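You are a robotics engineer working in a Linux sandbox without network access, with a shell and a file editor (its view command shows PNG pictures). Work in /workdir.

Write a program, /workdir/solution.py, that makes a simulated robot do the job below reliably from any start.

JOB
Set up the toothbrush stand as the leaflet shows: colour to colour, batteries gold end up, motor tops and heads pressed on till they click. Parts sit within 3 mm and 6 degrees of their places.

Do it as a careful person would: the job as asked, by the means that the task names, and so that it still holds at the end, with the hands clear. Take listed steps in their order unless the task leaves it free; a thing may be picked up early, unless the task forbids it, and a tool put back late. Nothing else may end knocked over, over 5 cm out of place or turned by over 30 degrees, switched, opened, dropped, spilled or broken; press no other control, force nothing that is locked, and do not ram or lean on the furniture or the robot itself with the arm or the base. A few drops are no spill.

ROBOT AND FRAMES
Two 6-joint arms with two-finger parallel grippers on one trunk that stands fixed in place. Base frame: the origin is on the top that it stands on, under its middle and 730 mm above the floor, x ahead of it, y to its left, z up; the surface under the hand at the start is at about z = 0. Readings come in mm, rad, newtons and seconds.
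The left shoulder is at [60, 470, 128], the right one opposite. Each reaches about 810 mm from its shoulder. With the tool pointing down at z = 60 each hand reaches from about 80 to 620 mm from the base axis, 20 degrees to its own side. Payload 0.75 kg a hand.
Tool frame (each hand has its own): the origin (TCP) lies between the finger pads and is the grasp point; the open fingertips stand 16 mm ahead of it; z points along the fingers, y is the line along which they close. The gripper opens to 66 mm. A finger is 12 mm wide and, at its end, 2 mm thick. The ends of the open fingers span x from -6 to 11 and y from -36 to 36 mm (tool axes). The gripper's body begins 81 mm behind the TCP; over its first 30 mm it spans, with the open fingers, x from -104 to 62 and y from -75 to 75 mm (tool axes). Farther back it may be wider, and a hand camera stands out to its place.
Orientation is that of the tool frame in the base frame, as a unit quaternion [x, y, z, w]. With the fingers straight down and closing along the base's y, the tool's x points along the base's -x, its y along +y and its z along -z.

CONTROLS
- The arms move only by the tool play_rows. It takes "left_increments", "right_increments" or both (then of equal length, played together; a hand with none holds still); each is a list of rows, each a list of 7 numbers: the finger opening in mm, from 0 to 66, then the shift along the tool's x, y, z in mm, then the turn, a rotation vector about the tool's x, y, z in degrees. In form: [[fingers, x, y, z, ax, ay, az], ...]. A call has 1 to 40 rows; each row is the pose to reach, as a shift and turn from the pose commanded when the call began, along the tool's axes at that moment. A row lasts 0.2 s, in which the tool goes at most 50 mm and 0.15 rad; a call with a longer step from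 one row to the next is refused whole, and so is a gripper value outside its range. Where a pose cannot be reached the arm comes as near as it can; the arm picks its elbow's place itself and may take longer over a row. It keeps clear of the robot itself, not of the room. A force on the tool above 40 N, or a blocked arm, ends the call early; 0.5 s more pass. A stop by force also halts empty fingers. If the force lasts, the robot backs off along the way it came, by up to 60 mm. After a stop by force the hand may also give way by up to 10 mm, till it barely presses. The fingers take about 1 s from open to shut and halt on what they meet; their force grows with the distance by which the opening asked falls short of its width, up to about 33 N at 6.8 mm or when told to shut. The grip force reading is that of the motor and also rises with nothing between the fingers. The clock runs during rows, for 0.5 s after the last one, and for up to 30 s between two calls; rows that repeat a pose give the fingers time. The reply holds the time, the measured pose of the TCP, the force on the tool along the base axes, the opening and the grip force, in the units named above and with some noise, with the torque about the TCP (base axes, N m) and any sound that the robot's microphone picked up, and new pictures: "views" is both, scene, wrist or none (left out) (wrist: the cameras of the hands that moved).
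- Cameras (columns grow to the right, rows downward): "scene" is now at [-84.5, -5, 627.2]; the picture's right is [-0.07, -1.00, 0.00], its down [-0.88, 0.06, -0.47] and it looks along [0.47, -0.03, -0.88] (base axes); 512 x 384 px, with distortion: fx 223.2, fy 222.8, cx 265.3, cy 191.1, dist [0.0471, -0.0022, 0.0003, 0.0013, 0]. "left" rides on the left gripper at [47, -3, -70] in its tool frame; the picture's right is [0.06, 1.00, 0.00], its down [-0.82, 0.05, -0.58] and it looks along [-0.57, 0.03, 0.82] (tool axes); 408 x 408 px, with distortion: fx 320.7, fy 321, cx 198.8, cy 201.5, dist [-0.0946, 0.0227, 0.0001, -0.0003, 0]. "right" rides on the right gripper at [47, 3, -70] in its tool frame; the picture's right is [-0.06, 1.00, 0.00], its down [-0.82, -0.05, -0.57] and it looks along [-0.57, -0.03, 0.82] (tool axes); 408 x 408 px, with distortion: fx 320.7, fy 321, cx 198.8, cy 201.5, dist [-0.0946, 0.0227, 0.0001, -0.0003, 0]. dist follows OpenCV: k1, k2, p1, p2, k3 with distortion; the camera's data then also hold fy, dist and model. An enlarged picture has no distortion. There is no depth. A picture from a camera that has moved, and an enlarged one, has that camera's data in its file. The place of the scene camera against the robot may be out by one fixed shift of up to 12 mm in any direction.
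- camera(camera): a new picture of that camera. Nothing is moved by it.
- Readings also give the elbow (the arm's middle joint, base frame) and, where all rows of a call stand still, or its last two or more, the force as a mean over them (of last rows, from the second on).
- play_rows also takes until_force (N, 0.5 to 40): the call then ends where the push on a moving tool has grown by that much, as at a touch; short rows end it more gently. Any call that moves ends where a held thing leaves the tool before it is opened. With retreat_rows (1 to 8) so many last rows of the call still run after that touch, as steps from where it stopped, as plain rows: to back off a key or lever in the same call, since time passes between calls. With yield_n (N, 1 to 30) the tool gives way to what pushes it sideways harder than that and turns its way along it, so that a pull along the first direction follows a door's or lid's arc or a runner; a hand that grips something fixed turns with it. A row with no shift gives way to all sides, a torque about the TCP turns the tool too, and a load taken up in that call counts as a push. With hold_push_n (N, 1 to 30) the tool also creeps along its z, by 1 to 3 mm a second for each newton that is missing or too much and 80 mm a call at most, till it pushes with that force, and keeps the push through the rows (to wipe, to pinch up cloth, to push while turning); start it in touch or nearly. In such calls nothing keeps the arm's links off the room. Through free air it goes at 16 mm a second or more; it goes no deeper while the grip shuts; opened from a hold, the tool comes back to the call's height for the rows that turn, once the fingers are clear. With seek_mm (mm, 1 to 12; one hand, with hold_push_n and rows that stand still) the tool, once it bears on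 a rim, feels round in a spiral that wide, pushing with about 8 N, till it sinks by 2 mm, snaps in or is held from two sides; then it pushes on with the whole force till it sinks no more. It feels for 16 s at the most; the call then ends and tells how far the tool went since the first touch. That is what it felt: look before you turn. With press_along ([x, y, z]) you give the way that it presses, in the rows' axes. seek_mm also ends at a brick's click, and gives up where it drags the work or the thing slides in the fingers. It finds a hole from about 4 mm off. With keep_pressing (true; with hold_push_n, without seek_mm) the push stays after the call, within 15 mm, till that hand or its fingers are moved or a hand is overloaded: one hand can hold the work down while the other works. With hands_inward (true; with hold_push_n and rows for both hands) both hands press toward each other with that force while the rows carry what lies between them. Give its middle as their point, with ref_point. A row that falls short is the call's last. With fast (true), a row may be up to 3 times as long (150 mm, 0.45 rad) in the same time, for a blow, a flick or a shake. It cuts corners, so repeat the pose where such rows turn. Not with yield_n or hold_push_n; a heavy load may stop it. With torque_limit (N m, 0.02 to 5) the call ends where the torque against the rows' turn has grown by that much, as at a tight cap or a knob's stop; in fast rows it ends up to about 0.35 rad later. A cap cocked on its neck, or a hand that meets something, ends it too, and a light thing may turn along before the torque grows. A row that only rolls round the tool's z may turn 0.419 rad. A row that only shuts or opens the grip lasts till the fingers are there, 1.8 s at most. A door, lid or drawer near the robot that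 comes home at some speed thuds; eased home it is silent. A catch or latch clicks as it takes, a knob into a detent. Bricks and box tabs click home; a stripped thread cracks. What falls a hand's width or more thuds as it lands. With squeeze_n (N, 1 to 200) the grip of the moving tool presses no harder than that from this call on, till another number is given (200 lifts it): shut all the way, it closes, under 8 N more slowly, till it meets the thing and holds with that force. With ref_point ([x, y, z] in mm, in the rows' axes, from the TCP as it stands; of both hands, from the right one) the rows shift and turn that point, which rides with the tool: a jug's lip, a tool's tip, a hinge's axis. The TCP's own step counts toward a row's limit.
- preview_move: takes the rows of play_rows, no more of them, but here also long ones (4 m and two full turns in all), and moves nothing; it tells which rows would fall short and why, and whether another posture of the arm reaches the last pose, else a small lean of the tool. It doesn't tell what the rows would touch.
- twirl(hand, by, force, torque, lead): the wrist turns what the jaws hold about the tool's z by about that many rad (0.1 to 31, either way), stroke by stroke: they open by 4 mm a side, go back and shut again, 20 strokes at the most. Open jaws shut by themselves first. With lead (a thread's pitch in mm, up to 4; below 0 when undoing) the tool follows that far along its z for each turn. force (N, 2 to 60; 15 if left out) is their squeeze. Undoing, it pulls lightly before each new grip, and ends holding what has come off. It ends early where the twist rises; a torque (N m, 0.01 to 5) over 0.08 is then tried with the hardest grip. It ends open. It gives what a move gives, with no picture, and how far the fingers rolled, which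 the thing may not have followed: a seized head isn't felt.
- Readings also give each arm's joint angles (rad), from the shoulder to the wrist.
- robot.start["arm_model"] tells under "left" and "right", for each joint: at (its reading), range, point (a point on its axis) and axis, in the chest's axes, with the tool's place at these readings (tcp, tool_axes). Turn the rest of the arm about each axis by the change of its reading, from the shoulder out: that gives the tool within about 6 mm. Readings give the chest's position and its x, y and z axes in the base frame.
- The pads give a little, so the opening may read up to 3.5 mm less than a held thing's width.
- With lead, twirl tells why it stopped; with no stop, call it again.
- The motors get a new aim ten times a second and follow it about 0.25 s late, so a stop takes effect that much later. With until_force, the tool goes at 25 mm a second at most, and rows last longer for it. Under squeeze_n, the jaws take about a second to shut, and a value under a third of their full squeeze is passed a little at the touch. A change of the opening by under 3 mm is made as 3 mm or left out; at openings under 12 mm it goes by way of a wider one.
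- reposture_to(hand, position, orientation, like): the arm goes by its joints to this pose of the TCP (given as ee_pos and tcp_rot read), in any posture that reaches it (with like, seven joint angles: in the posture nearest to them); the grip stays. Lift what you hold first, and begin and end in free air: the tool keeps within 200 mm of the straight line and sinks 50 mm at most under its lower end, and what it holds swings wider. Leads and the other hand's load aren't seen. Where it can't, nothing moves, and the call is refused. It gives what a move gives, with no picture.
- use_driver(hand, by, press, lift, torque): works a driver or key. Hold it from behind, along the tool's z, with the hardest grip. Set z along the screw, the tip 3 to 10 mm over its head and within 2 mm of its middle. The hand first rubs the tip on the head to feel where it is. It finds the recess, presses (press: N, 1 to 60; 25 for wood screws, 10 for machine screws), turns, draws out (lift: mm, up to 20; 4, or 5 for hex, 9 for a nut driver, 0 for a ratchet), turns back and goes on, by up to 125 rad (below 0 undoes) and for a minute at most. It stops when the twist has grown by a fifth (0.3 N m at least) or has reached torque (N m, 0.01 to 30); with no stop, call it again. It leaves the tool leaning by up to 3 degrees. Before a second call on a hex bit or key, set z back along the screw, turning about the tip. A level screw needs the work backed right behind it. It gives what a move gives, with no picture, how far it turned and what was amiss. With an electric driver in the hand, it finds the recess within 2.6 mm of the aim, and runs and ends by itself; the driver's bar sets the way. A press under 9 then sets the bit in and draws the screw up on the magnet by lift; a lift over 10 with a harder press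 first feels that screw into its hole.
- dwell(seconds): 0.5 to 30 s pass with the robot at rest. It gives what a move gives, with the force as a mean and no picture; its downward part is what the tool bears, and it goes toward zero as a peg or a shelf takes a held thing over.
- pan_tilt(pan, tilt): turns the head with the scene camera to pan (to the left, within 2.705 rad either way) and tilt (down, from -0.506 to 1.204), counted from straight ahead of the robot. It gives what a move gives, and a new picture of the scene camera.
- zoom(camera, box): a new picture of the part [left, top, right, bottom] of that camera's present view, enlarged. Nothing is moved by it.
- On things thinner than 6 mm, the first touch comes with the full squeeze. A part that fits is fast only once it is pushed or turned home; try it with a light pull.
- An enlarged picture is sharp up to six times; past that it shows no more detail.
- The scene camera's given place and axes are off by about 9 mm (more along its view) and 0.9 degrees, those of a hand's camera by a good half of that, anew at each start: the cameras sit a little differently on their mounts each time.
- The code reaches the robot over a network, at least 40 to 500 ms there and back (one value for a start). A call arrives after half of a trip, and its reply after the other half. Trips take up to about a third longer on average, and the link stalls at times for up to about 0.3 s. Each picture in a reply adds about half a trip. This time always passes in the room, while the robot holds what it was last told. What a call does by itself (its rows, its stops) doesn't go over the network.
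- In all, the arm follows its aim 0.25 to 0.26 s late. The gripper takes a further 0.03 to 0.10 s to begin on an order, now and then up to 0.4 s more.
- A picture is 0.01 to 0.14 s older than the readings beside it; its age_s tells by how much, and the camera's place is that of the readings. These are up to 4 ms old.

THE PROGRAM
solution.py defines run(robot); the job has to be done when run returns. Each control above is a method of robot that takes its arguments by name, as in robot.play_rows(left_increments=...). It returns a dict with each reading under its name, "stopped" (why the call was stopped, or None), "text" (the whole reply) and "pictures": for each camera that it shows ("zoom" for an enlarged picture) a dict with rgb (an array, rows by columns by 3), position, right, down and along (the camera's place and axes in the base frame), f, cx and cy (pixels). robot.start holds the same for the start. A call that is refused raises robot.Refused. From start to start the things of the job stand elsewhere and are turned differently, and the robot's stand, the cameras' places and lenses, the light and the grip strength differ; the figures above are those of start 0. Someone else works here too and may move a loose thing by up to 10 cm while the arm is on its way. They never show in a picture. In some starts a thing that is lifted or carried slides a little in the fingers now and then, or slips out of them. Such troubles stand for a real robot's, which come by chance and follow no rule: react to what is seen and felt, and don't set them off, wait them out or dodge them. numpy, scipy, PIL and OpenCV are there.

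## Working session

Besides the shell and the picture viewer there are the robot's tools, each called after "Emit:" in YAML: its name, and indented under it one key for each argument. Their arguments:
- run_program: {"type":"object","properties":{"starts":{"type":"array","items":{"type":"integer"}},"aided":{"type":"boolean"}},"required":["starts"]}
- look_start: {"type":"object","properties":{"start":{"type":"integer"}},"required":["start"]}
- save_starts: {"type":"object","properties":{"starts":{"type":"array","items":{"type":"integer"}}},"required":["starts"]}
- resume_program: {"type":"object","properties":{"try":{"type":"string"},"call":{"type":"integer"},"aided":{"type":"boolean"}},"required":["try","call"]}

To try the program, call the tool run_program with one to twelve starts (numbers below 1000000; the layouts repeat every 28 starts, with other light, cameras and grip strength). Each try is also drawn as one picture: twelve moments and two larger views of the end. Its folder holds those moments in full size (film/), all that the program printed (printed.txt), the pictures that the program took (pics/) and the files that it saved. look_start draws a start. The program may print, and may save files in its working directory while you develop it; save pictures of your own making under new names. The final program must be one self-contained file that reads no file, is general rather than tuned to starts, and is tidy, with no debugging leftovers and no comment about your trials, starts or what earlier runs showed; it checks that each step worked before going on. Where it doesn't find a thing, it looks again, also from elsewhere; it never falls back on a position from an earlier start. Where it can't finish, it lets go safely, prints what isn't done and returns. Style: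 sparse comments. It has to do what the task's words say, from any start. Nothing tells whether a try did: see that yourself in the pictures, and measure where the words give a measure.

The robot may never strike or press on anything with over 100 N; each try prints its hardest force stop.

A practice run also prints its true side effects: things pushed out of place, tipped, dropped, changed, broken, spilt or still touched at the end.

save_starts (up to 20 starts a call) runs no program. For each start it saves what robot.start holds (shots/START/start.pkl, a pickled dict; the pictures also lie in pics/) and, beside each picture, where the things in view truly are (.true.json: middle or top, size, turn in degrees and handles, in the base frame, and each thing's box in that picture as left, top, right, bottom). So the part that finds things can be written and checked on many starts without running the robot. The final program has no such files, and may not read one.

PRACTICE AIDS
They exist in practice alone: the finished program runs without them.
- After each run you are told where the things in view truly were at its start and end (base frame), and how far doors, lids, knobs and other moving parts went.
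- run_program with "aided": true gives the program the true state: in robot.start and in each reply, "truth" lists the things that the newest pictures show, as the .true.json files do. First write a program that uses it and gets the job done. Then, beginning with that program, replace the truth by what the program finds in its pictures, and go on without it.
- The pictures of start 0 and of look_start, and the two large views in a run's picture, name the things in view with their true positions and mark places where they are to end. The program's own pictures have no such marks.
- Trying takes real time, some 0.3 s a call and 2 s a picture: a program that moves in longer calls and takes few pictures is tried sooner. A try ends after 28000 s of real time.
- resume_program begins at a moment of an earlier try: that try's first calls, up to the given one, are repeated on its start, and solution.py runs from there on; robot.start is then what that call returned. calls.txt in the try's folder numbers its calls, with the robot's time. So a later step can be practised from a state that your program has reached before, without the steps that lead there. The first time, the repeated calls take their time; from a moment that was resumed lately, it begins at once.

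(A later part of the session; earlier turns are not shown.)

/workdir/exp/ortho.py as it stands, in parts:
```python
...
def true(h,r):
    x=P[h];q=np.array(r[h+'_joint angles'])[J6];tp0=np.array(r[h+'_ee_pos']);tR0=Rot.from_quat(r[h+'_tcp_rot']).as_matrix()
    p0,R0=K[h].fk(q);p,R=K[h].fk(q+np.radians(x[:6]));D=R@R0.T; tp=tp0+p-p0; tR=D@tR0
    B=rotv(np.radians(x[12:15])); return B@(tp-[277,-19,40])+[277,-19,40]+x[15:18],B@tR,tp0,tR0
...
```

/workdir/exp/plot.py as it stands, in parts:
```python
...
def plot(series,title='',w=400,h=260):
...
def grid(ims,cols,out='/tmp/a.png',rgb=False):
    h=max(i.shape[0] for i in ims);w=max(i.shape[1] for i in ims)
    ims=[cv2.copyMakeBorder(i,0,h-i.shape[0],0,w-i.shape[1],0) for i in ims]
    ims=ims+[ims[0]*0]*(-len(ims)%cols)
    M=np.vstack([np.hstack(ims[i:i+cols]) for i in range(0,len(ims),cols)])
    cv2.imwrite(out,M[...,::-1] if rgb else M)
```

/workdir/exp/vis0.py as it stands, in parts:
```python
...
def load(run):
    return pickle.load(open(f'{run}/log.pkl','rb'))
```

Emit:
run_program:
  starts: [0,1,2,3,4,5,6,7,8,9]

```text
start 0: the program ran to its end; ended at 12 s after 11 calls; force stops 0; side effects: none; picture: runs/009_start0/film.png
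truly, at the start (base frame, mm): red brush handle middle [258.0, 306.0, 47.0], turned 178.0 degrees; black brush battery middle [202.0, 382.0, 7.0], turned -1.0 degrees; yellow brush handle middle [331.0, 290.0, 47.0], turned -147.0 degrees; black brush battery middle [275.0, 260.0, 33.0], turned -32.0 degrees; green brush handle middle [213.0, 186.0, 47.0], turned 67.0 degrees; black brush battery middle [325.0, 330.0, 33.0], turned 66.0 degrees; blue brush handle middle [292.0, 205.0, 47.0], turned -122.0 degrees; black brush battery middle [249.0, 123.0, 25.0], turned 148.0 degrees; orange rinse beaker middle [355.0, 210.0, 46.0], turned -90.0 degrees; teal toothpaste tube middle [291.0, -271.0, 63.0], turned 25.0 degrees; red motor top middle [404.0, -286.0, 13.0], turned -48.0 degrees; red brush head middle [199.0, -362.0, 41.0], turned -93.0 degrees; yellow motor top middle [330.0, -143.0, 13.0], turned 106.0 degrees; yellow brush head middle [201.0, -308.0, 41.0], turned -93.0 degrees; green motor top middle [402.0, -168.0, 13.0], turned 104.0 degrees; green brush head middle [204.0, -254.0, 41.0], turned -93.0 degrees
truly, at the end (base frame, mm): red brush handle middle [258.0, 306.0, 47.0], turned 178.0 degrees; black brush battery middle [202.0, 382.0, 7.0], turned -1.0 degrees; yellow brush handle middle [331.0, 290.0, 47.0], turned -147.0 degrees; black brush battery middle [275.0, 260.0, 33.0], turned -32.0 degrees; green brush handle middle [213.0, 186.0, 47.0], turned 67.0 degrees; black brush battery middle [325.0, 330.0, 33.0], turned 66.0 degrees; blue brush handle middle [292.0, 205.0, 47.0], turned -122.0 degrees; black brush battery middle [249.0, 123.0, 25.0], turned 148.0 degrees; orange rinse beaker middle [355.0, 210.0, 46.0], turned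 -90.0 degrees; teal toothpaste tube middle [291.0, -271.0, 63.0], turned 25.0 degrees; red motor top middle [404.0, -286.0, 13.0], turned -48.0 degrees; red brush head middle [199.0, -362.0, 41.0], turned -93.0 degrees; yellow motor top middle [330.0, -143.0, 13.0], turned 106.0 degrees; yellow brush head middle [201.0, -308.0, 41.0], turned -93.0 degrees; green motor top middle [402.0, -168.0, 13.0], turned 104.0 degrees; green brush head middle [204.0, -254.0, 41.0], turned -93.0 degrees

start 1: the program ran to its end; ended at 10 s after 11 calls; force stops 0; side effects: none; picture: runs/009_start1/film.png
truly, at the start (base frame, mm): red brush handle middle [388.0, 366.0, 47.0], turned -128.0 degrees; black brush battery middle [384.0, 322.0, 33.0], turned -32.0 degrees; yellow brush handle middle [357.0, 429.0, 47.0], turned -136.0 degrees; black brush battery middle [248.0, 325.0, 33.0], turned -133.0 degrees; green brush handle middle [288.0, 245.0, 47.0], turned 150.0 degrees; black brush battery middle [352.0, 305.0, 33.0], turned 171.0 degrees; blue brush handle middle [295.0, 420.0, 47.0], turned -70.0 degrees; black brush battery middle [474.0, 339.0, 7.0], turned -90.0 degrees; orange rinse beaker middle [478.0, 245.0, 42.0], turned 105.0 degrees; teal toothpaste tube middle [437.0, -209.0, 63.0], turned 72.0 degrees; red motor top middle [409.0, -266.0, 21.0], turned -133.0 degrees; red brush head middle [263.0, -261.0, 41.0], turned -90.0 degrees; yellow motor top middle [371.0, -61.0, 18.0], turned 142.0 degrees; yellow brush head middle [263.0, -207.0, 41.0], turned -90.0 degrees; green motor top middle [316.0, -149.0, 21.0], turned 163.0 degrees; green brush head middle [263.0, -153.0, 41.0], turned -90.0 degrees
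truly, at the end (base frame, mm): red brush handle middle [388.0, 366.0, 47.0], turned -128.0 degrees; black brush battery middle [384.0, 322.0, 33.0], turned -32.0 degrees; yellow brush handle middle [357.0, 429.0, 47.0], turned -136.0 degrees; black brush battery middle [248.0, 325.0, 33.0], turned -133.0 degrees; green brush handle middle [288.0, 245.0, 47.0], turned 150.0 degrees; black brush battery middle [352.0, 305.0, 33.0], turned 171.0 degrees; blue brush handle middle [295.0, 420.0, 47.0], turned -70.0 degrees; black brush battery middle [474.0, 339.0, 7.0], turned -90.0 degrees; orange rinse beaker middle [478.0, 245.0, 42.0], turned 105.0 degrees; teal toothpaste tube middle [437.0, -209.0, 63.0], turned 72.0 degrees; red motor top middle [409.0, -266.0, 21.0], turned -133.0 degrees; red brush head middle [263.0, -261.0, 41.0], turned -90.0 degrees; yellow motor top middle [371.0, -61.0, 18.0], turned 142.0 degrees; yellow brush head middle [263.0, -207.0, 41.0], turned -90.0 degrees; green motor top middle [316.0, -149.0, 21.0], turned 163.0 degrees; green brush head middle [263.0, -153.0, 41.0], turned -90.0 degrees

start 2: the program crashed; ended at 0 s after 1 calls; force stops 0; side effects: none; picture: runs/009_start2/film.png
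truly, at the start (base frame, mm): red brush handle middle [313.0, 252.0, 47.0], turned 116.0 degrees; black brush battery middle [377.0, 329.0, 33.0], turned -142.0 degrees; yellow brush handle middle [273.0, 444.0, 13.0], turned -179.0 degrees; black brush battery middle [271.0, 293.0, 33.0], turned 81.0 degrees; green brush handle middle [429.0, 114.0, 13.0], turned 27.0 degrees; black brush battery middle [384.0, 382.0, 33.0], turned -26.0 degrees; blue brush handle middle [314.0, 324.0, 47.0], turned -45.0 degrees; black brush battery middle [236.0, 254.0, 33.0], turned 86.0 degrees; orange rinse beaker middle [432.0, 253.0, 46.0], turned -154.0 degrees; teal toothpaste tube middle [362.0, -235.0, 63.0], turned -165.0 degrees; red motor top middle [384.0, -328.0, 21.0], turned 175.0 degrees; red brush head middle [247.0, -310.0, 41.0], turned -94.0 degrees; yellow motor top middle [343.0, -302.0, 21.0], turned 64.0 degrees; yellow brush head middle [250.0, -256.0, 41.0], turned -94.0 degrees; green motor top middle [466.0, -109.0, 13.0], turned -170.0 degrees; green brush head middle [254.0, -202.0, 41.0], turned -94.0 degrees
truly, at the end (base frame, mm): red brush handle middle [313.0, 252.0, 47.0], turned 116.0 degrees; black brush battery middle [377.0, 329.0, 33.0], turned -142.0 degrees; yellow brush handle middle [273.0, 444.0, 13.0], turned -179.0 degrees; black brush battery middle [271.0, 293.0, 33.0], turned 81.0 degrees; green brush handle middle [429.0, 114.0, 13.0], turned 27.0 degrees; black brush battery middle [384.0, 382.0, 33.0], turned -26.0 degrees; blue brush handle middle [314.0, 324.0, 47.0], turned -45.0 degrees; black brush battery middle [236.0, 254.0, 33.0], turned 86.0 degrees; orange rinse beaker middle [432.0, 253.0, 46.0], turned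 -154.0 degrees; teal toothpaste tube middle [362.0, -235.0, 63.0], turned -165.0 degrees; red motor top middle [384.0, -328.0, 21.0], turned 175.0 degrees; red brush head middle [247.0, -310.0, 41.0], turned -94.0 degrees; yellow motor top middle [343.0, -302.0, 21.0], turned 64.0 degrees; yellow brush head middle [250.0, -256.0, 41.0], turned -94.0 degrees; green motor top middle [466.0, -109.0, 13.0], turned -170.0 degrees; green brush head middle [254.0, -202.0, 41.0], turned -94.0 degrees
Traceback (most recent call last):
  File "solution.py", line 106, in run
    b.move(h,[250,s*470,270],DOWN)
    ~~~~~~^^^^^^^^^^^^^^^^^^^^^^^^
  File "solution.py", line 36, in move
    return s.path(h,L+[L[-1]]*hold,grip,**k)
           ~~~~~~^^^^^^^^^^^^^^^^^^^^^^^^^^^
  File "solution.py", line 26, in path
    r=s.call('play_rows',**{h+'_increments':rows},**k)
  File "solution.py", line 16, in call
    r=getattr(s.r,name)(**k)
Refused: 66.1 is not a number from 0 to 66

start 3: the program ran to its end; ended at 11 s after 11 calls; force stops 0; side effects: none; picture: runs/009_start3/film.png
truly, at the start (base frame, mm): red brush handle middle [292.0, 210.0, 47.0], turned -104.0 degrees; black brush battery middle [392.0, 248.0, 33.0], turned -44.0 degrees; yellow brush handle middle [398.0, 312.0, 47.0], turned -78.0 degrees; black brush battery middle [297.0, 360.0, 25.0], turned 21.0 degrees; green brush handle middle [321.0, 95.0, 28.0], turned -129.0 degrees; black brush battery middle [297.0, 256.0, 33.0], turned -100.0 degrees; blue brush handle middle [296.0, 295.0, 47.0], turned 123.0 degrees; black brush battery middle [426.0, 260.0, 33.0], turned 161.0 degrees; orange rinse beaker middle [392.0, 176.0, 46.0], turned -105.0 degrees; teal toothpaste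 tube middle [403.0, -190.0, 63.0], turned -96.0 degrees; red motor top middle [383.0, -380.0, 21.0], turned -180.0 degrees; red brush head middle [257.0, -350.0, 41.0], turned -91.0 degrees; yellow motor top middle [154.0, -223.0, 13.0], turned -7.0 degrees; yellow brush head middle [258.0, -296.0, 41.0], turned -91.0 degrees; green motor top middle [352.0, -268.0, 21.0], turned 56.0 degrees; green brush head middle [259.0, -242.0, 41.0], turned -91.0 degrees
truly, at the end (base frame, mm): red brush handle middle [292.0, 210.0, 47.0], turned -104.0 degrees; black brush battery middle [392.0, 248.0, 33.0], turned -44.0 degrees; yellow brush handle middle [398.0, 312.0, 47.0], turned -78.0 degrees; black brush battery middle [297.0, 360.0, 25.0], turned 21.0 degrees; green brush handle middle [321.0, 95.0, 28.0], turned -129.0 degrees; black brush battery middle [297.0, 256.0, 33.0], turned -100.0 degrees; blue brush handle middle [296.0, 295.0, 47.0], turned 123.0 degrees; black brush battery middle [426.0, 260.0, 33.0], turned 161.0 degrees; orange rinse beaker middle [392.0, 176.0, 46.0], turned -105.0 degrees; teal toothpaste tube middle [403.0, -190.0, 63.0], turned -96.0 degrees; red motor top middle [383.0, -380.0, 21.0], turned -180.0 degrees; red brush head middle [257.0, -350.0, 41.0], turned -91.0 degrees; yellow motor top middle [154.0, -223.0, 13.0], turned -7.0 degrees; yellow brush head middle [258.0, -296.0, 41.0], turned -91.0 degrees; green motor top middle [352.0, -268.0, 21.0], turned 56.0 degrees; green brush head middle [259.0, -242.0, 41.0], turned -91.0 degrees

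start 4: the program crashed; ended at 0 s after 1 calls; force stops 0; side effects: none; picture: runs/009_start4/film.png
truly, at the start (base frame, mm): red brush handle middle [292.0, 374.0, 47.0], turned 73.0 degrees; black brush battery middle [290.0, 451.0, 33.0], turned 12.0 degrees; yellow brush handle middle [387.0, 553.0, 13.0], turned -4.0 degrees; black brush battery middle [206.0, 453.0, 33.0], turned 14.0 degrees; green brush handle middle [186.0, 324.0, 47.0], turned -57.0 degrees; black brush battery middle [198.0, 384.0, 33.0], turned -15.0 degrees; blue brush handle middle [351.0, 455.0, 47.0], turned 51.0 degrees; black brush battery middle [322.0, 282.0, 33.0], turned -16.0 degrees; orange rinse beaker middle [253.0, 308.0, 46.0], turned 14.0 degrees; teal toothpaste tube middle [332.0, -224.0, 63.0], turned 58.0 degrees; red motor top middle [432.0, -102.0, 13.0], turned 142.0 degrees; red brush head middle [199.0, -200.0, 41.0], turned -93.0 degrees; yellow motor top middle [450.0, -152.0, 13.0], turned 167.0 degrees; yellow brush head middle [202.0, -146.0, 41.0], turned -93.0 degrees; green motor top middle [319.0, -104.0, 21.0], turned -177.0 degrees; green brush head middle [205.0, -93.0, 41.0], turned -93.0 degrees
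truly, at the end (base frame, mm): red brush handle middle [292.0, 374.0, 47.0], turned 73.0 degrees; black brush battery middle [290.0, 451.0, 33.0], turned 12.0 degrees; yellow brush handle middle [387.0, 553.0, 13.0], turned -4.0 degrees; black brush battery middle [206.0, 453.0, 33.0], turned 14.0 degrees; green brush handle middle [186.0, 324.0, 47.0], turned -57.0 degrees; black brush battery middle [198.0, 384.0, 33.0], turned -15.0 degrees; blue brush handle middle [351.0, 455.0, 47.0], turned 51.0 degrees; black brush battery middle [322.0, 282.0, 33.0], turned -16.0 degrees; orange rinse beaker middle [253.0, 308.0, 46.0], turned 14.0 degrees; teal toothpaste tube middle [332.0, -224.0, 63.0], turned 58.0 degrees; red motor top middle [432.0, -102.0, 13.0], turned 142.0 degrees; red brush head middle [199.0, -200.0, 41.0], turned -93.0 degrees; yellow motor top middle [450.0, -152.0, 13.0], turned 167.0 degrees; yellow brush head middle [202.0, -146.0, 41.0], turned -93.0 degrees; green motor top middle [319.0, -104.0, 21.0], turned -177.0 degrees; green brush head middle [205.0, -93.0, 41.0], turned -93.0 degrees
Traceback (most recent call last):
  File "solution.py", line 106, in run
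    b.move(h,[250,s*470,270],DOWN)
    ~~~~~~^^^^^^^^^^^^^^^^^^^^^^^^
  File "solution.py", line 36, in move
    return s.path(h,L+[L[-1]]*hold,grip,**k)
           ~~~~~~^^^^^^^^^^^^^^^^^^^^^^^^^^^
  File "solution.py", line 26, in path
    r=s.call('play_rows',**{h+'_increments':rows},**k)
  File "solution.py", line 16, in call
    r=getattr(s.r,name)(**k)
Refused: 66.1 is not a number from 0 to 66

start 5: the program ran to its end; ended at 7 s after 11 calls; force stops 0; side effects: none; picture: runs/009_start5/film.png
truly, at the start (base frame, mm): red brush handle middle [280.0, 213.0, 47.0], turned -90.0 degrees; black brush battery middle [310.0, 285.0, 33.0], turned 144.0 degrees; yellow brush handle middle [280.0, 321.0, 47.0], turned -90.0 degrees; black brush battery middle [329.0, 231.0, 33.0], turned -13.0 degrees; green brush handle middle [274.0, 97.0, 27.0], turned -20.0 degrees; black brush battery middle [255.0, 284.0, 33.0], turned 151.0 degrees; blue brush handle middle [352.0, 305.0, 47.0], turned -57.0 degrees; black brush battery middle [297.0, 149.0, 33.0], turned -14.0 degrees; orange rinse beaker middle [363.0, 158.0, 46.0], turned 21.0 degrees; teal toothpaste tube middle [311.0, -363.0, 63.0], turned -74.0 degrees; red motor top middle [359.0, -345.0, 21.0], turned 74.0 degrees; red brush head middle [213.0, -361.0, 41.0], turned -90.0 degrees; yellow motor top middle [447.0, -306.0, 13.0], turned 141.0 degrees; yellow brush head middle [213.0, -307.0, 41.0], turned -90.0 degrees; green motor top middle [305.0, -310.0, 21.0], turned -109.0 degrees; green brush head middle [213.0, -253.0, 41.0], turned -90.0 degrees
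truly, at the end (base frame, mm): red brush handle middle [280.0, 213.0, 47.0], turned -90.0 degrees; black brush battery middle [310.0, 285.0, 33.0], turned 144.0 degrees; yellow brush handle middle [280.0, 321.0, 47.0], turned -90.0 degrees; black brush battery middle [329.0, 231.0, 33.0], turned -13.0 degrees; green brush handle middle [274.0, 97.0, 27.0], turned -20.0 degrees; black brush battery middle [255.0, 284.0, 33.0], turned 151.0 degrees; blue brush handle middle [352.0, 305.0, 47.0], turned -57.0 degrees; black brush battery middle [297.0, 149.0, 33.0], turned -14.0 degrees; orange rinse beaker middle [363.0, 158.0, 46.0], turned 21.0 degrees; teal toothpaste tube middle [311.0, -363.0, 63.0], turned -74.0 degrees; red motor top middle [359.0, -345.0, 21.0], turned 74.0 degrees; red brush head middle [213.0, -361.0, 41.0], turned -90.0 degrees; yellow motor top middle [447.0, -306.0, 13.0], turned 141.0 degrees; yellow brush head middle [213.0, -307.0, 41.0], turned -90.0 degrees; green motor top middle [305.0, -310.0, 21.0], turned -109.0 degrees; green brush head middle [213.0, -253.0, 41.0], turned -90.0 degrees

start 6: the program crashed; ended at 0 s after 1 calls; force stops 0; side effects: none; picture: runs/009_start6/film.png
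truly, at the start (base frame, mm): red brush handle middle [280.0, 313.0, 47.0], turned -90.0 degrees; black brush battery middle [232.0, 430.0, 33.0], turned -63.0 degrees; yellow brush handle middle [326.0, 498.0, 13.0], turned 173.0 degrees; black brush battery middle [351.0, 397.0, 33.0], turned -102.0 degrees; green brush handle middle [260.0, 235.0, 47.0], turned 28.0 degrees; black brush battery middle [283.0, 404.0, 33.0], turned -12.0 degrees; blue brush handle middle [280.0, 367.0, 47.0], turned -90.0 degrees; black brush battery middle [381.0, 253.0, 33.0], turned -174.0 degrees; orange rinse beaker middle [372.0, 329.0, 46.0], turned -99.0 degrees; teal toothpaste tube middle [162.0, -63.0, 55.0], turned -121.0 degrees; red motor top middle [391.0, -23.0, 13.0], turned -153.0 degrees; red brush head middle [222.0, -252.0, 41.0], turned -95.0 degrees; yellow motor top middle [455.0, -254.0, 13.0], turned 130.0 degrees; yellow brush head middle [227.0, -198.0, 41.0], turned -95.0 degrees; green motor top middle [309.0, -138.0, 21.0], turned -175.0 degrees; green brush head middle [232.0, -144.0, 41.0], turned -95.0 degrees
truly, at the end (base frame, mm): red brush handle middle [280.0, 313.0, 47.0], turned -90.0 degrees; black brush battery middle [232.0, 430.0, 33.0], turned -63.0 degrees; yellow brush handle middle [326.0, 498.0, 13.0], turned 173.0 degrees; black brush battery middle [351.0, 397.0, 33.0], turned -102.0 degrees; green brush handle middle [260.0, 235.0, 47.0], turned 28.0 degrees; black brush battery middle [283.0, 404.0, 33.0], turned -12.0 degrees; blue brush handle middle [280.0, 367.0, 47.0], turned -90.0 degrees; black brush battery middle [381.0, 253.0, 33.0], turned -174.0 degrees; orange rinse beaker middle [372.0, 329.0, 46.0],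 turned -99.0 degrees; teal toothpaste tube middle [162.0, -63.0, 55.0], turned -121.0 degrees; red motor top middle [391.0, -23.0, 13.0], turned -153.0 degrees; red brush head middle [222.0, -252.0, 41.0], turned -95.0 degrees; yellow motor top middle [455.0, -254.0, 13.0], turned 130.0 degrees; yellow brush head middle [227.0, -198.0, 41.0], turned -95.0 degrees; green motor top middle [309.0, -138.0, 21.0], turned -175.0 degrees; green brush head middle [232.0, -144.0, 41.0], turned -95.0 degrees
Traceback (most recent call last):
  File "solution.py", line 106, in run
    b.move(h,[250,s*470,270],DOWN)
    ~~~~~~^^^^^^^^^^^^^^^^^^^^^^^^
  File "solution.py", line 36, in move
    return s.path(h,L+[L[-1]]*hold,grip,**k)
           ~~~~~~^^^^^^^^^^^^^^^^^^^^^^^^^^^
  File "solution.py", line 26, in path
    r=s.call('play_rows',**{h+'_increments':rows},**k)
  File "solution.py", line 16, in call
    r=getattr(s.r,name)(**k)
Refused: 66.1 is not a number from 0 to 66

start 7: the program crashed; ended at 0 s after 1 calls; force stops 0; side effects: none; picture: runs/009_start7/film.png
truly, at the start (base frame, mm): red brush handle middle [280.0, 213.0, 47.0], turned -90.0 degrees; black brush battery middle [243.0, 210.0, 33.0], turned 62.0 degrees; yellow brush handle middle [341.0, 328.0, 47.0], turned -30.0 degrees; black brush battery middle [263.0, 248.0, 33.0], turned 109.0 degrees; green brush handle middle [444.0, 314.0, 13.0], turned 87.0 degrees; black brush battery middle [227.0, 348.0, 33.0], turned 176.0 degrees; blue brush handle middle [284.0, 336.0, 47.0], turned -70.0 degrees; black brush battery middle [269.0, 120.0, 25.0], turned 82.0 degrees; orange rinse beaker middle [385.0, 180.0, 46.0], turned 137.0 degrees; teal toothpaste tube middle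 [285.0, -355.0, 63.0], turned -166.0 degrees; red motor top middle [342.0, -143.0, 13.0], turned 97.0 degrees; red brush head middle [213.0, -361.0, 41.0], turned -90.0 degrees; yellow motor top middle [359.0, -380.0, 21.0], turned -123.0 degrees; yellow brush head middle [213.0, -307.0, 41.0], turned -90.0 degrees; green motor top middle [381.0, -44.0, 13.0], turned 96.0 degrees; green brush head middle [213.0, -253.0, 41.0], turned -90.0 degrees
truly, at the end (base frame, mm): red brush handle middle [280.0, 213.0, 47.0], turned -90.0 degrees; black brush battery middle [243.0, 210.0, 33.0], turned 62.0 degrees; yellow brush handle middle [341.0, 328.0, 47.0], turned -30.0 degrees; black brush battery middle [263.0, 248.0, 33.0], turned 109.0 degrees; green brush handle middle [444.0, 314.0, 13.0], turned 87.0 degrees; black brush battery middle [227.0, 348.0, 33.0], turned 176.0 degrees; blue brush handle middle [284.0, 336.0, 47.0], turned -70.0 degrees; black brush battery middle [269.0, 120.0, 25.0], turned 82.0 degrees; orange rinse beaker middle [385.0, 180.0, 46.0], turned 137.0 degrees; teal toothpaste tube middle [285.0, -355.0, 63.0], turned -166.0 degrees; red motor top middle [342.0, -143.0, 13.0], turned 97.0 degrees; red brush head middle [213.0, -361.0, 41.0], turned -90.0 degrees; yellow motor top middle [359.0, -380.0, 21.0], turned -123.0 degrees; yellow brush head middle [213.0, -307.0, 41.0], turned -90.0 degrees; green motor top middle [381.0, -44.0, 13.0], turned 96.0 degrees; green brush head middle [213.0, -253.0, 41.0], turned -90.0 degrees
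Traceback (most recent call last):
  File "solution.py", line 106, in run
    b.move(h,[250,s*470,270],DOWN)
    ~~~~~~^^^^^^^^^^^^^^^^^^^^^^^^
  File "solution.py", line 36, in move
    return s.path(h,L+[L[-1]]*hold,grip,**k)
           ~~~~~~^^^^^^^^^^^^^^^^^^^^^^^^^^^
  File "solution.py", line 26, in path
    r=s.call('play_rows',**{h+'_increments':rows},**k)
  File "solution.py", line 16, in call
    r=getattr(s.r,name)(**k)
Refused: 66.1 is not a number from 0 to 66

start 8: the program ran to its end; ended at 6 s after 11 calls; force stops 0; side effects: none; picture: runs/009_start8/film.png
truly, at the start (base frame, mm): red brush handle middle [274.0, 330.0, 47.0], turned -91.0 degrees; black brush battery middle [238.0, 362.0, 33.0], turned 37.0 degrees; yellow brush handle middle [277.0, 454.0, 47.0], turned 21.0 degrees; black brush battery middle [225.0, 426.0, 33.0], turned -118.0 degrees; green brush handle middle [378.0, 430.0, 47.0], turned 138.0 degrees; black brush battery middle [265.0, 392.0, 33.0], turned -111.0 degrees; blue brush handle middle [306.0, 384.0, 47.0], turned -174.0 degrees; black brush battery middle [291.0, 217.0, 25.0], turned -176.0 degrees; orange rinse beaker middle [439.0, 308.0, 26.0], turned -101.0 degrees; teal toothpaste tube middle [294.0, -237.0, 63.0], turned 174.0 degrees; red motor top middle [294.0, -193.0, 21.0], turned -65.0 degrees; red brush head middle [213.0, -261.0, 41.0], turned -90.0 degrees; yellow motor top middle [320.0, -44.0, 13.0], turned 92.0 degrees; yellow brush head middle [213.0, -207.0, 41.0], turned -90.0 degrees; green motor top middle [428.0, -165.0, 13.0], turned -117.0 degrees; green brush head middle [213.0, -153.0, 41.0], turned -90.0 degrees
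truly, at the end (base frame, mm): red brush handle middle [274.0, 330.0, 47.0], turned -91.0 degrees; black brush battery middle [238.0, 362.0, 33.0], turned 37.0 degrees; yellow brush handle middle [277.0, 454.0, 47.0], turned 21.0 degrees; black brush battery middle [225.0, 426.0, 33.0], turned -118.0 degrees; green brush handle middle [378.0, 430.0, 47.0], turned 138.0 degrees; black brush battery middle [265.0, 392.0, 33.0], turned -111.0 degrees; blue brush handle middle [306.0, 384.0, 47.0], turned -174.0 degrees; black brush battery middle [291.0, 217.0, 25.0], turned -176.0 degrees; orange rinse beaker middle [439.0, 308.0, 26.0], turned -101.0 degrees; teal toothpaste tube middle [294.0, -237.0, 63.0], turned 174.0 degrees; red motor top middle [294.0, -193.0, 21.0], turned -65.0 degrees; red brush head middle [213.0, -261.0, 41.0], turned -90.0 degrees; yellow motor top middle [320.0, -44.0, 13.0], turned 92.0 degrees; yellow brush head middle [213.0, -207.0, 41.0], turned -90.0 degrees; green motor top middle [428.0, -165.0, 13.0], turned -117.0 degrees; green brush head middle [213.0, -153.0, 41.0], turned -90.0 degrees

start 9: the program ran to its end; ended at 5 s after 11 calls; force stops 0; side effects: none; picture: runs/009_start9/film.png
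truly, at the start (base frame, mm): red brush handle middle [345.0, 503.0, 47.0], turned -178.0 degrees; black brush battery middle [292.0, 586.0, 7.0], turned 180.0 degrees; yellow brush handle middle [291.0, 511.0, 47.0], turned -149.0 degrees; black brush battery middle [389.0, 478.0, 33.0], turned -115.0 degrees; green brush handle middle [504.0, 493.0, 13.0], turned 95.0 degrees; black brush battery middle [265.0, 467.0, 33.0], turned -69.0 degrees; blue brush handle middle [377.0, 548.0, 47.0], turned 151.0 degrees; black brush battery middle [440.0, 360.0, 33.0], turned 85.0 degrees; orange rinse beaker middle [405.0, 410.0, 46.0], turned -90.0 degrees; teal toothpaste tube middle [455.0, -71.0, 55.0], turned -40.0 degrees; red motor top middle [216.0, -57.0, 21.0], turned -91.0 degrees; red brush head middle [255.0, -157.0, 41.0], turned -89.0 degrees; yellow motor top middle [342.0, -131.0, 21.0], turned 108.0 degrees; yellow brush head middle [254.0, -103.0, 41.0], turned -89.0 degrees; green motor top middle [386.0, -44.0, 21.0], turned 25.0 degrees; green brush head middle [253.0, -49.0, 41.0], turned -89.0 degrees
truly, at the end (base frame, mm): red brush handle middle [345.0, 503.0, 47.0], turned -178.0 degrees; black brush battery middle [292.0, 586.0, 7.0], turned 180.0 degrees; yellow brush handle middle [291.0, 511.0, 47.0], turned -149.0 degrees; black brush battery middle [389.0, 478.0, 33.0], turned -115.0 degrees; green brush handle middle [504.0, 493.0, 13.0], turned 95.0 degrees; black brush battery middle [265.0, 467.0, 33.0], turned -69.0 degrees; blue brush handle middle [377.0, 548.0, 47.0], turned 151.0 degrees; black brush battery middle [440.0, 360.0, 33.0], turned 85.0 degrees; orange rinse beaker middle [405.0, 410.0, 46.0], turned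 -90.0 degrees; teal toothpaste tube middle [455.0, -71.0, 55.0], turned -40.0 degrees; red motor top middle [216.0, -57.0, 21.0], turned -91.0 degrees; red brush head middle [255.0, -157.0, 41.0], turned -89.0 degrees; yellow motor top middle [342.0, -131.0, 21.0], turned 108.0 degrees; yellow brush head middle [254.0, -103.0, 41.0], turned -89.0 degrees; green motor top middle [386.0, -44.0, 21.0], turned 25.0 degrees; green brush head middle [253.0, -49.0, 41.0], turned -89.0 degrees
```

```bash
cd /workdir; cat > /tmp/an.py <<'EOF'
for f in 'base kin vis0 plot'.split(): exec(open(f'exp/{f}.py').read())
ims=[]
for s in (1,3,8,9):
    L=load(f'runs/009_start{s}');M=np.zeros((752,2000,3),np.uint8)
    for n,k,r in L:
        if n=='zoom':
            p=r['pictures']['zoom'];a=1100/p['f']
            A=np.array([[a,0,1000-a*p['cx']],[0,a,376-a*p['cy']]])
            cv2.warpAffine(p['rgb'],A,(2000,752),M,cv2.INTER_CUBIC,cv2.BORDER_TRANSPARENT)
            if s==3: print(p['f'],p['cx'],p['cy'],p['along'],p['position'])
    ims.append(M[:640,250:1850])
grid([cv2.resize(i,None,fx=.62,fy=.62,interpolation=cv2.INTER_AREA) for i in ims],2,rgb=True)
EOF
python3 /tmp/an.py
```

```text
1113.4 1010.5 383.5 [ 0.53  0.08 -0.84] [-77.9  12.3 633.8]
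1103.9 505.6 380.2 [ 0.53  0.08 -0.84] [-77.9  12.3 633.8]
1103.9 6.7 380.2 [ 0.53  0.08 -0.84] [-77.9  12.3 633.8]
1115.8 -499.9 383.9 [ 0.53  0.08 -0.84] [-77.9  12.3 633.8]
1112.2 1009.7 0.3 [ 0.53  0.08 -0.84] [-77.9  12.3 633.8]
1103.9 505.6 3.6 [ 0.53  0.08 -0.84] [-77.9  12.3 633.8]
1103.9 6.7 3.6 [ 0.53  0.08 -0.84] [-77.9  12.3 633.8]
1115.8 -499.6 -0.5 [ 0.53  0.08 -0.84] [-77.9  12.3 633.8]
```

View /tmp/a.png

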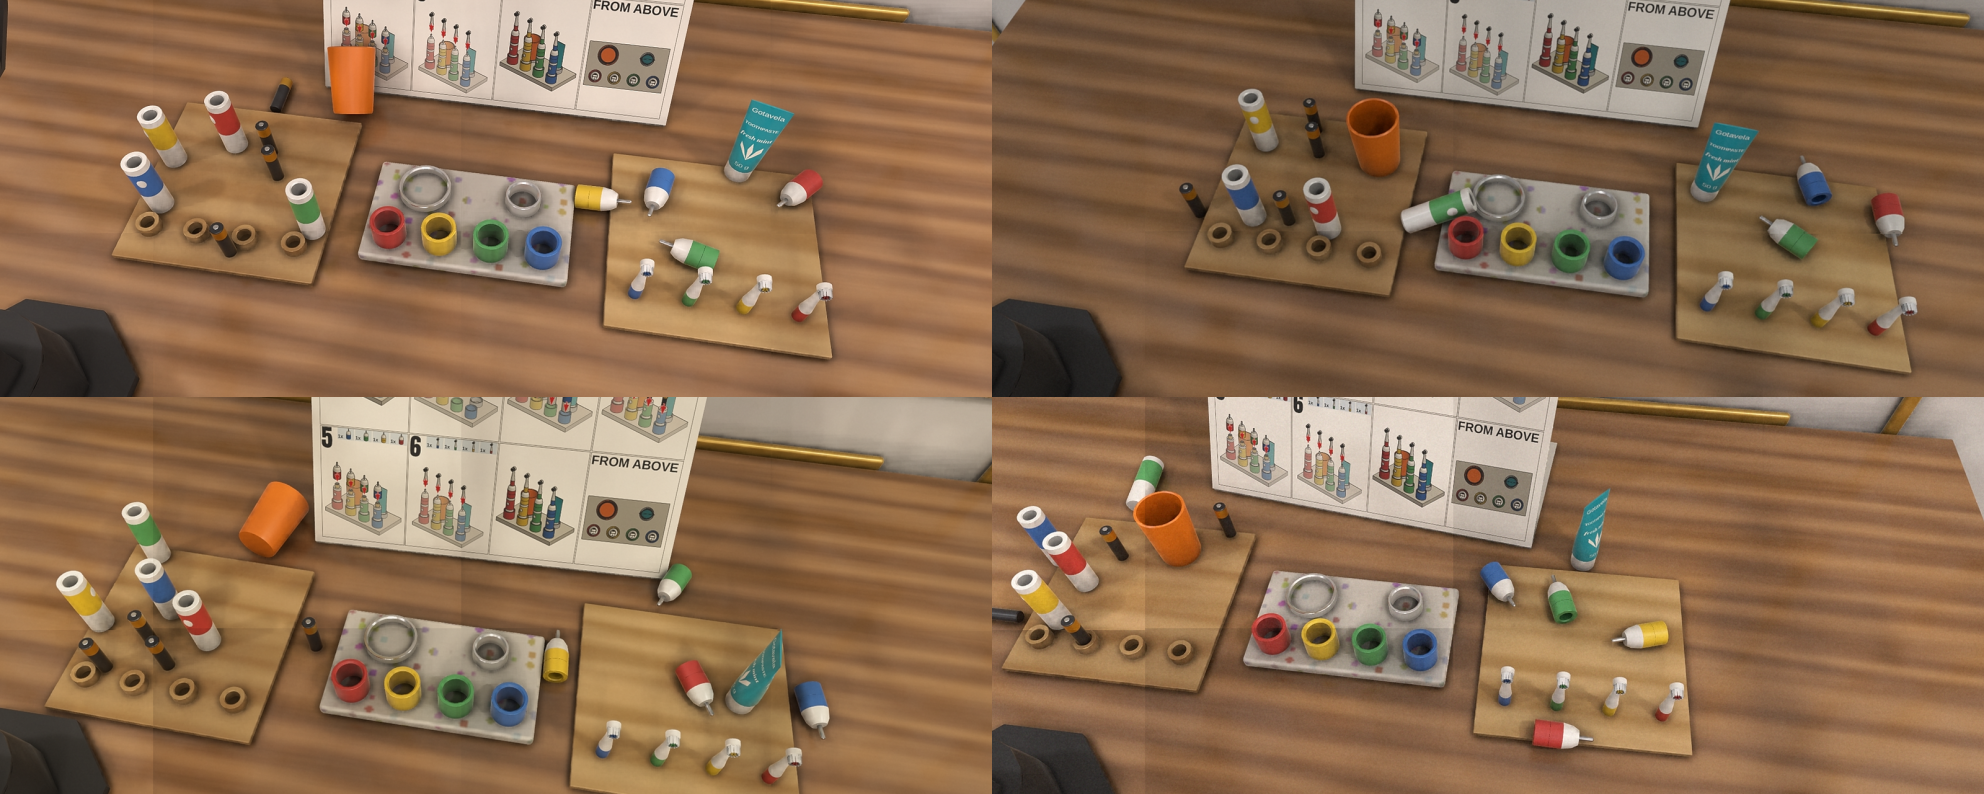

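```bash
cd /workdir; mkdir -p src
cat > src/01_base.py <<'EOF'
"""Sets up the toothbrush stand: beaker and tube, handles, batteries, motor tops, heads.

Every thing has a solid model whose outline is fitted to the pictures. One Kalman filter holds
the poses of the things together with the errors of the cameras and of the arms' readings.
Lengths are in mm and angles in rad.
"""
import itertools

import cv2
import numpy as np
from scipy.spatial.transform import Rotation

DEG = np.pi / 180
EX, EY, EZ = np.eye(3)


class Trouble(Exception):
    """A step did not work as planned."""


def unit(v):
    return v / np.maximum(np.linalg.norm(v, axis=-1, keepdims=True), 1e-12)


def turn(vector):
    return Rotation.from_rotvec(np.array(vector, float)).as_matrix()


def turn_of(R):
    return Rotation.from_matrix(R).as_rotvec()


def pose(R=np.eye(3), p=(0, 0, 0)):
    R, p = np.asarray(R, float), np.asarray(p, float)
    T = np.zeros(np.broadcast_shapes(R.shape[:-2], p.shape[:-1]) + (4, 4))
    T[..., :3, :3], T[..., :3, 3], T[..., 3, 3] = R, p, 1
    return T


def flat(x, y, yaw=0.0, z=0.0):
    return pose(turn(EZ * yaw), (x, y, z))


def moved(T, by):
    return pose(T[..., :3, :3], T[..., :3, 3] + by)


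def inverse(T):
    R = np.swapaxes(T[..., :3, :3], -1, -2)
    return pose(R, -(R @ T[..., :3, 3:])[..., 0])


def apply(T, points):
    return points @ np.swapaxes(T[..., :3, :3], -1, -2) + T[..., None, :3, 3]


def point(T, local):
    return T[..., :3, :3] @ np.asarray(local, float) + T[..., :3, 3]


def frame(z, x):
    """Rotation with the given z axis and with its x axis as near as may be to x."""
    z, x = np.broadcast_arrays(unit(np.asarray(z, float)), x)
    y = unit(np.cross(z, x + [1e-7, 2e-7, 3e-7]))
    return np.stack([np.cross(y, z), y, z], -1)


def adjoint(T):
    """Maps a small shift and turn in T's axes to a twist in the axes of T's parent."""
    A = np.zeros((6, 6))
    A[:3, :3] = A[3:, 3:] = T[:3, :3]
    A[:3, 3:] = np.cross(T[:3, 3], T[:3, :3].T).T
    return A


def yaw_of(T):
    return np.arctan2(T[..., 1, 0], T[..., 0, 0])


def tilt_of(T):
    return np.arccos(np.clip(T[..., 2, 2], -1, 1))


def wrap(angle, period=2 * np.pi):
    return (angle + period / 2) % period - period / 2


def spread(shift, angle):
    """Standard deviations of a pose: three shifts in mm and three turns given in degrees."""
    return np.r_[np.broadcast_to(shift, 3), np.broadcast_to(angle, 3) * DEG]


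EOF
cat > src/02_shapes.py <<'EOF'
# Solid models. A thing's z is its upright axis and its front is -x.

WOOD, BOARD, WHITE, BLACK, RED, YELLOW, GREEN, BLUE, TEAL, ORANGE, GOLD, OTHER = range(12)
COLOURS = {"red": RED, "yellow": YELLOW, "green": GREEN, "blue": BLUE}
ROW = {"red": 81.0, "yellow": 27.0, "green": -27.0, "blue": -81.0}
SIDES = 32
AROUND = np.arange(SIDES) * 2 * np.pi / SIDES
PLATE_Z, BOARD_Z, BOARD_HALF = 14.0, 8.0, 110.0
SOCKET_X, SOCKET_Z = -34.0, 44.0
BEAKER_AT, TUBE_AT = (28.0, 54.0), (28.0, -54.0)
LEAFLET_HALF, LEAFLET_RUN, LEAFLET_Z = 212.0, 90.0, 266.0


def ring(z, rx, ry=None, at=(0, 0)):
    ry = rx if ry is None else ry
    return np.c_[at[0] + rx * np.cos(AROUND), at[1] + ry * np.sin(AROUND), np.full(SIDES, z)]


def square(z, x0, x1, y0, y1, corner=0.05):
    arc = np.linspace(0, np.pi / 2, SIDES // 4)
    middles = [(x1 - corner, y1 - corner), (x0 + corner, y1 - corner),
               (x0 + corner, y0 + corner), (x1 - corner, y0 + corner)]
    return np.vstack([np.c_[x + corner * np.cos(arc + i * np.pi / 2),
                            y + corner * np.sin(arc + i * np.pi / 2), np.full(len(arc), z)]
                      for i, (x, y) in enumerate(middles)])


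def piece(low, high, side, bottom=None, top=None):
    return low, high, [side] * SIDES + [side if bottom is None else bottom,
                                        side if top is None else top]


def lathe(profile, at=(0, 0)):
    """Pieces from rows (z, radius, colour from here up to the next row)."""
    return [piece(ring(a[0], a[1], at=at), ring(b[0], b[1], at=at), a[2])
            for a, b in zip(profile, profile[1:])]


def patch(z, radius, colour, at=(0, 0)):
    return piece(ring(z - 0.03, radius, at=at), ring(z + 0.03, radius, at=at), colour)


def sideways(x, z, radius):
    return ring(x, radius)[:, [2, 0, 1]] + [0, 0, z]


class Shape:
    """Convex pieces, each spanned by two rings, with a colour class on every face."""

    def __init__(self, pieces, blocks=()):
        self.low, self.high, self.colour = (np.array(v) for v in zip(*pieces))
        self.blocks = list(blocks)
        corners = np.concatenate([self.low, self.high], 1)
        middle = (self.low + self.high) / 2
        axis = unit(self.high.mean(1) - self.low.mean(1))[:, None]
        cap = unit(np.cross(self.low[:, 8] - self.low[:, 0], self.low[:, 16] - self.low[:, 0]))
        cap = (cap * np.sign((cap * axis[:, 0]).sum(1, keepdims=True)))[:, None]
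        rise = self.high - self.low
        side = unit(np.cross(np.roll(middle, -1, 1) - middle, rise + np.roll(rise, -1, 1)))
        side *= np.sign((side * (middle - middle.mean(1, keepdims=True))).sum(2, keepdims=True))
        self.normal = np.concatenate([side, -cap, cap], 1)
        self.offset = (self.normal @ corners.transpose(0, 2, 1)).max(2)
        self.middles = corners.mean(1)
        self.radii = np.linalg.norm(corners - self.middles[:, None], axis=2).max(1)
        self.corners = corners.reshape(-1, 3)
        self.middle = (self.corners.min(0) + self.corners.max(0)) / 2
        self.radius = np.linalg.norm(self.corners - self.middle, axis=1).max()
        self.pitch = max(1.0, self.radius / 40)
        rings = np.unique(np.concatenate([self.low, self.high]).round(4), axis=0)
        self.rim, self.rim_way = self.along(rings.reshape(-1, 3),
                                            np.roll(rings, -1, 1).reshape(-1, 3))

    def along(self, a, b):
        """Evenly spaced points on the segments from a to b, and their directions."""
        length = np.linalg.norm(b - a, axis=1)
        end = np.cumsum(length)
        s = np.arange(self.pitch / 2, end[-1], self.pitch)
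        i = np.searchsorted(end, s)
        way = unit(b - a)[i]
        return b[i] - way * (end[i] - s)[:, None], way

    def outline(self, eye):
        """Points that may lie on an edge in a picture taken from eye, and the edges' directions."""
        facing = self.normal[:, :SIDES] @ eye > self.offset[:, :SIDES]
        change = facing != np.roll(facing, 1, 1)
        if not change.any():
            return self.rim, self.rim_way
        points, way = self.along(self.low[change], self.high[change])
        return np.vstack([self.rim, points]), np.vstack([self.rim_way, way])

    def cast(self, eye, rays):
        """For the rays that hit: their indices, the distances and the colours, farthest first."""
        to = self.middles - eye
        reach = rays @ to.T
        i, j = np.nonzero((to ** 2).sum(1) - reach ** 2 < self.radii ** 2)
        slope = np.einsum("nfk,nk->nf", self.normal[j], rays[i])
        t = (self.offset - self.normal @ eye)[j] / np.where(np.abs(slope) < 1e-9, 1e-9, slope)
        enter = np.where(slope <= -1e-9, t, -np.inf)
        face, near = enter.argmax(1), enter.max(1)
        hit = np.nonzero((near > 0) & (near < np.where(slope > -1e-9, t, np.inf).min(1)))[0]
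        hit = hit[np.argsort(-near[hit])]
        return i[hit], near[hit], self.colour[j[hit], face[hit]]

    def skin(self, count=350):
        """Points spread over the outside: places, normals times area, colours."""
        rng = np.random.default_rng(0)
        ways = unit(rng.normal(size=(count * 12, 3)))
        places, normals, colours = [], [], []
        for way in ways[:60]:
            eye = self.middle - way * 2000
            aim = self.middle + np.cross(ways, way) * rng.uniform(0, 1.3, (len(ways), 1)) ** 0.5 \
                * self.radius
            rays = unit(aim - eye)
            i, near, colour = self.cast(eye, rays)
            last = len(i) - 1 - np.unique(i[::-1], return_index=True)[1]
            places.append(eye + rays[i[last]] * near[last, None])
            colours.append(colour[last])
        places, colours = np.vstack(places), np.concatenate(colours)
        cell = self.radius / np.sqrt(count) * 1.6
        keep = np.unique(np.floor(places / cell), axis=0, return_index=True)[1]
        places, colours = places[keep], colours[keep]
        depth = self.normal @ places.T - self.offset[..., None]
        j = np.abs(depth.max(1)).argmin(0)
        normals = self.normal[j, depth[j, :, np.arange(len(j))].argmax(1)]
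        return places, normals * cell ** 2 / np.abs(normals).sum(1, keepdims=True), colours


def post(z0, z1, r0, r1=None, at=(0, 0)):
    """An upright cone as an obstacle."""
    return "post", np.array([at[0], at[1], (z0 + z1) / 2]), (r0, r0 if r1 is None else r1, z1 - z0)


def box(x0, x1, y0, y1, z0, z1):
    return "box", np.array([x0 + x1, y0 + y1, z0 + z1]) / 2, np.array([x1 - x0, y1 - y0, z1 - z0]) / 2


def handle_shape(colour):
    return Shape(lathe([(0, 13, WHITE), (33, 13, colour), (69, 13, WHITE), (78, 13)])
                 + [patch(78, 7.5, OTHER)], [post(0, 78, 13)])


def battery_shape():
    return Shape(lathe([(0, 7, BLACK), (36, 7, GOLD), (48.7, 7)])
                 + [piece(ring(48.7, 7), ring(49.2, 6.5), OTHER), piece(ring(49.2, 2.7), ring(50.5, 2.7), OTHER)],
                 [post(0, 50, 7)])


def top_shape(colour):
    return Shape(lathe([(0, 13, colour), (29, 13, WHITE), (38, 11.3, WHITE), (45, 7.5)])
                 + lathe([(45, 2, WHITE), (59, 2)]),
                 [post(0, 34, 13), post(34, 45, 12.5, 8), post(45, 59, 2)])


def head_shape(colour):
    return Shape(lathe([(0, 6.5, colour), (16, 6.5, WHITE), (35, 4.2, WHITE), (55, 3.5)])
                 + [piece(sideways(-3, 59.5, 6.7), sideways(3.7, 59.5, 6.7), WHITE),
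                    piece(sideways(-10.3, 59.5, 5.6), sideways(-3, 59.5, 5.6), WHITE, OTHER)],
                 [post(0, 16, 6.5), post(16, 53, 6.5, 3.3), box(-10.5, 3.7, -6.5, 6.5, 53, 66)])


def beaker_shape():
    return Shape(lathe([(0, 24, ORANGE), (75, 28)]), [post(0, 75, 24, 28)])


def tube_shape():
    rows = [(16, 14.5, 14.5), (40, 13.4, 16.2), (63, 10.6, 18), (87, 6, 19.8), (110, 0.6, 21.5)]
    body = [piece(ring(*a), ring(*b), TEAL) for a, b in zip(rows, rows[1:])]
    return Shape(lathe([(0, 14, WHITE), (16, 14)]) + body,
                 [post(0, 45, 14.5, 16), box(-12.5, 12.5, -18, 18, 45, 66),
                  box(-9.5, 9.5, -19.5, 19.5, 66, 84), box(-6, 6, -21, 21, 84, 98),
                  box(-3.5, 3.5, -21.5, 21.5, 98, 110)])


def stand_shape():
    def plate(z, inset):
        return square(z, -62.5 + inset, 62.5 - inset, -110 + inset, 110 - inset, 4 - inset)

    pieces = [piece(plate(0, 0), plate(PLATE_Z - 1.5, 0), WHITE),
              piece(plate(PLATE_Z - 1.5, 0), plate(PLATE_Z, 1.5), WHITE)]
    blocks = [box(-62.5, 62.5, -110, 110, 0, PLATE_Z)]
    cups = [((SOCKET_X, ROW[name]), 18.2, SOCKET_Z, colour) for name, colour in COLOURS.items()]
    for at, radius, z, colour in cups + [(BEAKER_AT, 28.6, 24, WHITE), (TUBE_AT, 18.5, 32, WHITE)]:
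        pieces += lathe([(PLATE_Z, radius, colour), (z, radius)], at)
        blocks.append(post(PLATE_Z, z, radius, at=at))
    return Shape(pieces, blocks)


def board_shape(radius, z):
    """A parts board with its row of holders or pins."""
    h = BOARD_HALF
    return Shape([piece(square(0, -h, h, -h, h), square(BOARD_Z, -h, h, -h, h), BOARD)],
                 [box(-h, h, -h, h, 0, BOARD_Z)]
                 + [post(BOARD_Z, z, radius, at=(-70, y)) for y in ROW.values()])


def leaflet_shape():
    h, run = LEAFLET_HALF, LEAFLET_RUN
    return Shape([piece(square(0, 0, 2 * run, -h, h), square(LEAFLET_Z, run - 1, run + 1, -h, h),
                        WHITE)], [("tent", np.array([run, 0, 0]), (run, h, LEAFLET_Z))])


FINGER = [(16, -1, 9, 0, 1.8), (-36, -20.5, 22, 4.3, 22), (-50, -26, 32, 5.5, 27),
          (-80, -26, 32, 5.5, 27)]


def fingers_shape(opening):
    """Both fingers in the tool frame, from rows (z, x0, x1, inner face, outer face)."""
    pieces = []
    for side in (1, -1):
        rings = [square(z, x0, x1, *sorted([side * (opening / 2 + a), side * (opening / 2 + b)]))
                 for z, x0, x1, a, b in FINGER]
        pieces += [piece(low, high, OTHER if i else BLACK)
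                   for i, (high, low) in enumerate(zip(rings, rings[1:]))]
    return Shape(pieces)


EOF
cat > /tmp/an.py <<'EOF'
import pickle,json,time
for f in ('src/01_base.py','src/02_shapes.py','exp/plot.py'): exec(open(f).read())
def px(p,X):
    C=(X-p['position'])@np.array([p['right'],p['down'],p['along']]).T
    return C[...,:2]/C[...,2:]*p['f']+[p['cx'],p['cy']]
D={}
def feats(rgb):
    l=np.log(rgb.astype(np.float32)+8);return np.stack([l[...,0]-l[...,1],l[...,1]-l[...,2],l.mean(-1)],-1)
t0=time.time();s=top_shape(RED).skin();print(len(s[0]),np.linalg.norm(s[1],axis=1).sum(),time.time()-t0)
for s in (0,1,3,5,8,9):
    L=pickle.load(open(f'runs/009_start{s}/log.pkl','rb'))
    T=json.load(open(f'shots/{s}/pics/000_scene.true.json'))['things'];pts=[]
    for t in T:
        n=t['name'];c=np.array(t['centre']);col=COLOURS.get(n.split()[0])
        if 'handle' in n and t['tilt']==0: pts+=[(col,c+[-13,0,2]),(WHITE,c+[-13,0,-20])]
        if 'battery' in n and t['tilt']==0: pts+=[(BLACK,c+[-7,0,-8]),(GOLD,c+[-7,0,16])]
        if 'beaker' in n: pts+=[(ORANGE,c)]
        if 'tube' in n: pts+=[(TEAL,c+[0,0,10])]
        if 'motor' in n and t['tilt']==90: y=t['yaw']*DEG;pts+=[(col,c-14*np.array([np.sin(y),-np.cos(y),0]))]
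        if n=='green brush head': pts+=[(BOARD,c*[1,1,0]+[-25,y,8]) for y in(-60,-20,20,60)]+[(WOOD,c*[1,1,0]+[-80,y,0]) for y in range(0,400,50)]+[(WHITE,c*[1,1,0]+[100,235,14])]
    for n,k,r in L:
        if n=='zoom':
            p=r['pictures']['zoom'];F=feats(p['rgb'])
            for c,X in pts:
                u=px(p,X).round().astype(int)
                if 5<u[0]<505 and 5<u[1]<378: D.setdefault(c,[]).append(np.median(F[u[1]-3:u[1]+4,u[0]-3:u[0]+4].reshape(-1,3),0))
np.set_printoptions(precision=2,suppress=True)
for c in sorted(D): a=np.array(D[c]);print(c,len(a),np.median(a,0),np.percentile(a,85,0)-np.percentile(a,15,0))
EOF
python3 /tmp/an.py
```

```text
703 4142.360973605858 0.32487034797668457
0 48 [0.3  0.33 4.71] [0.04 0.08 0.2 ]
1 24 [0.22 0.39 4.86] [0.03 0.06 0.28]
2 26 [0.1  0.13 4.92] [0.21 0.29 0.65]
3 21 [0.27 0.39 4.31] [0.08 0.14 1.05]
4 10 [0.28 0.25 4.58] [0.93 0.32 0.51]
5 10 [0.23 1.12 4.78] [0.04 0.95 0.28]
6 9 [0.05 0.43 4.57] [0.67 0.4  0.66]
7 6 [-0.29 -0.33  4.53] [0.48 0.57 0.36]
8 6 [-0.86 -0.02  4.53] [0.96 0.17 0.32]
9 6 [0.67 1.01 4.5 ] [0.08 0.45 0.54]
10 21 [0.29 0.41 4.39] [0.22 0.82 0.59]
```

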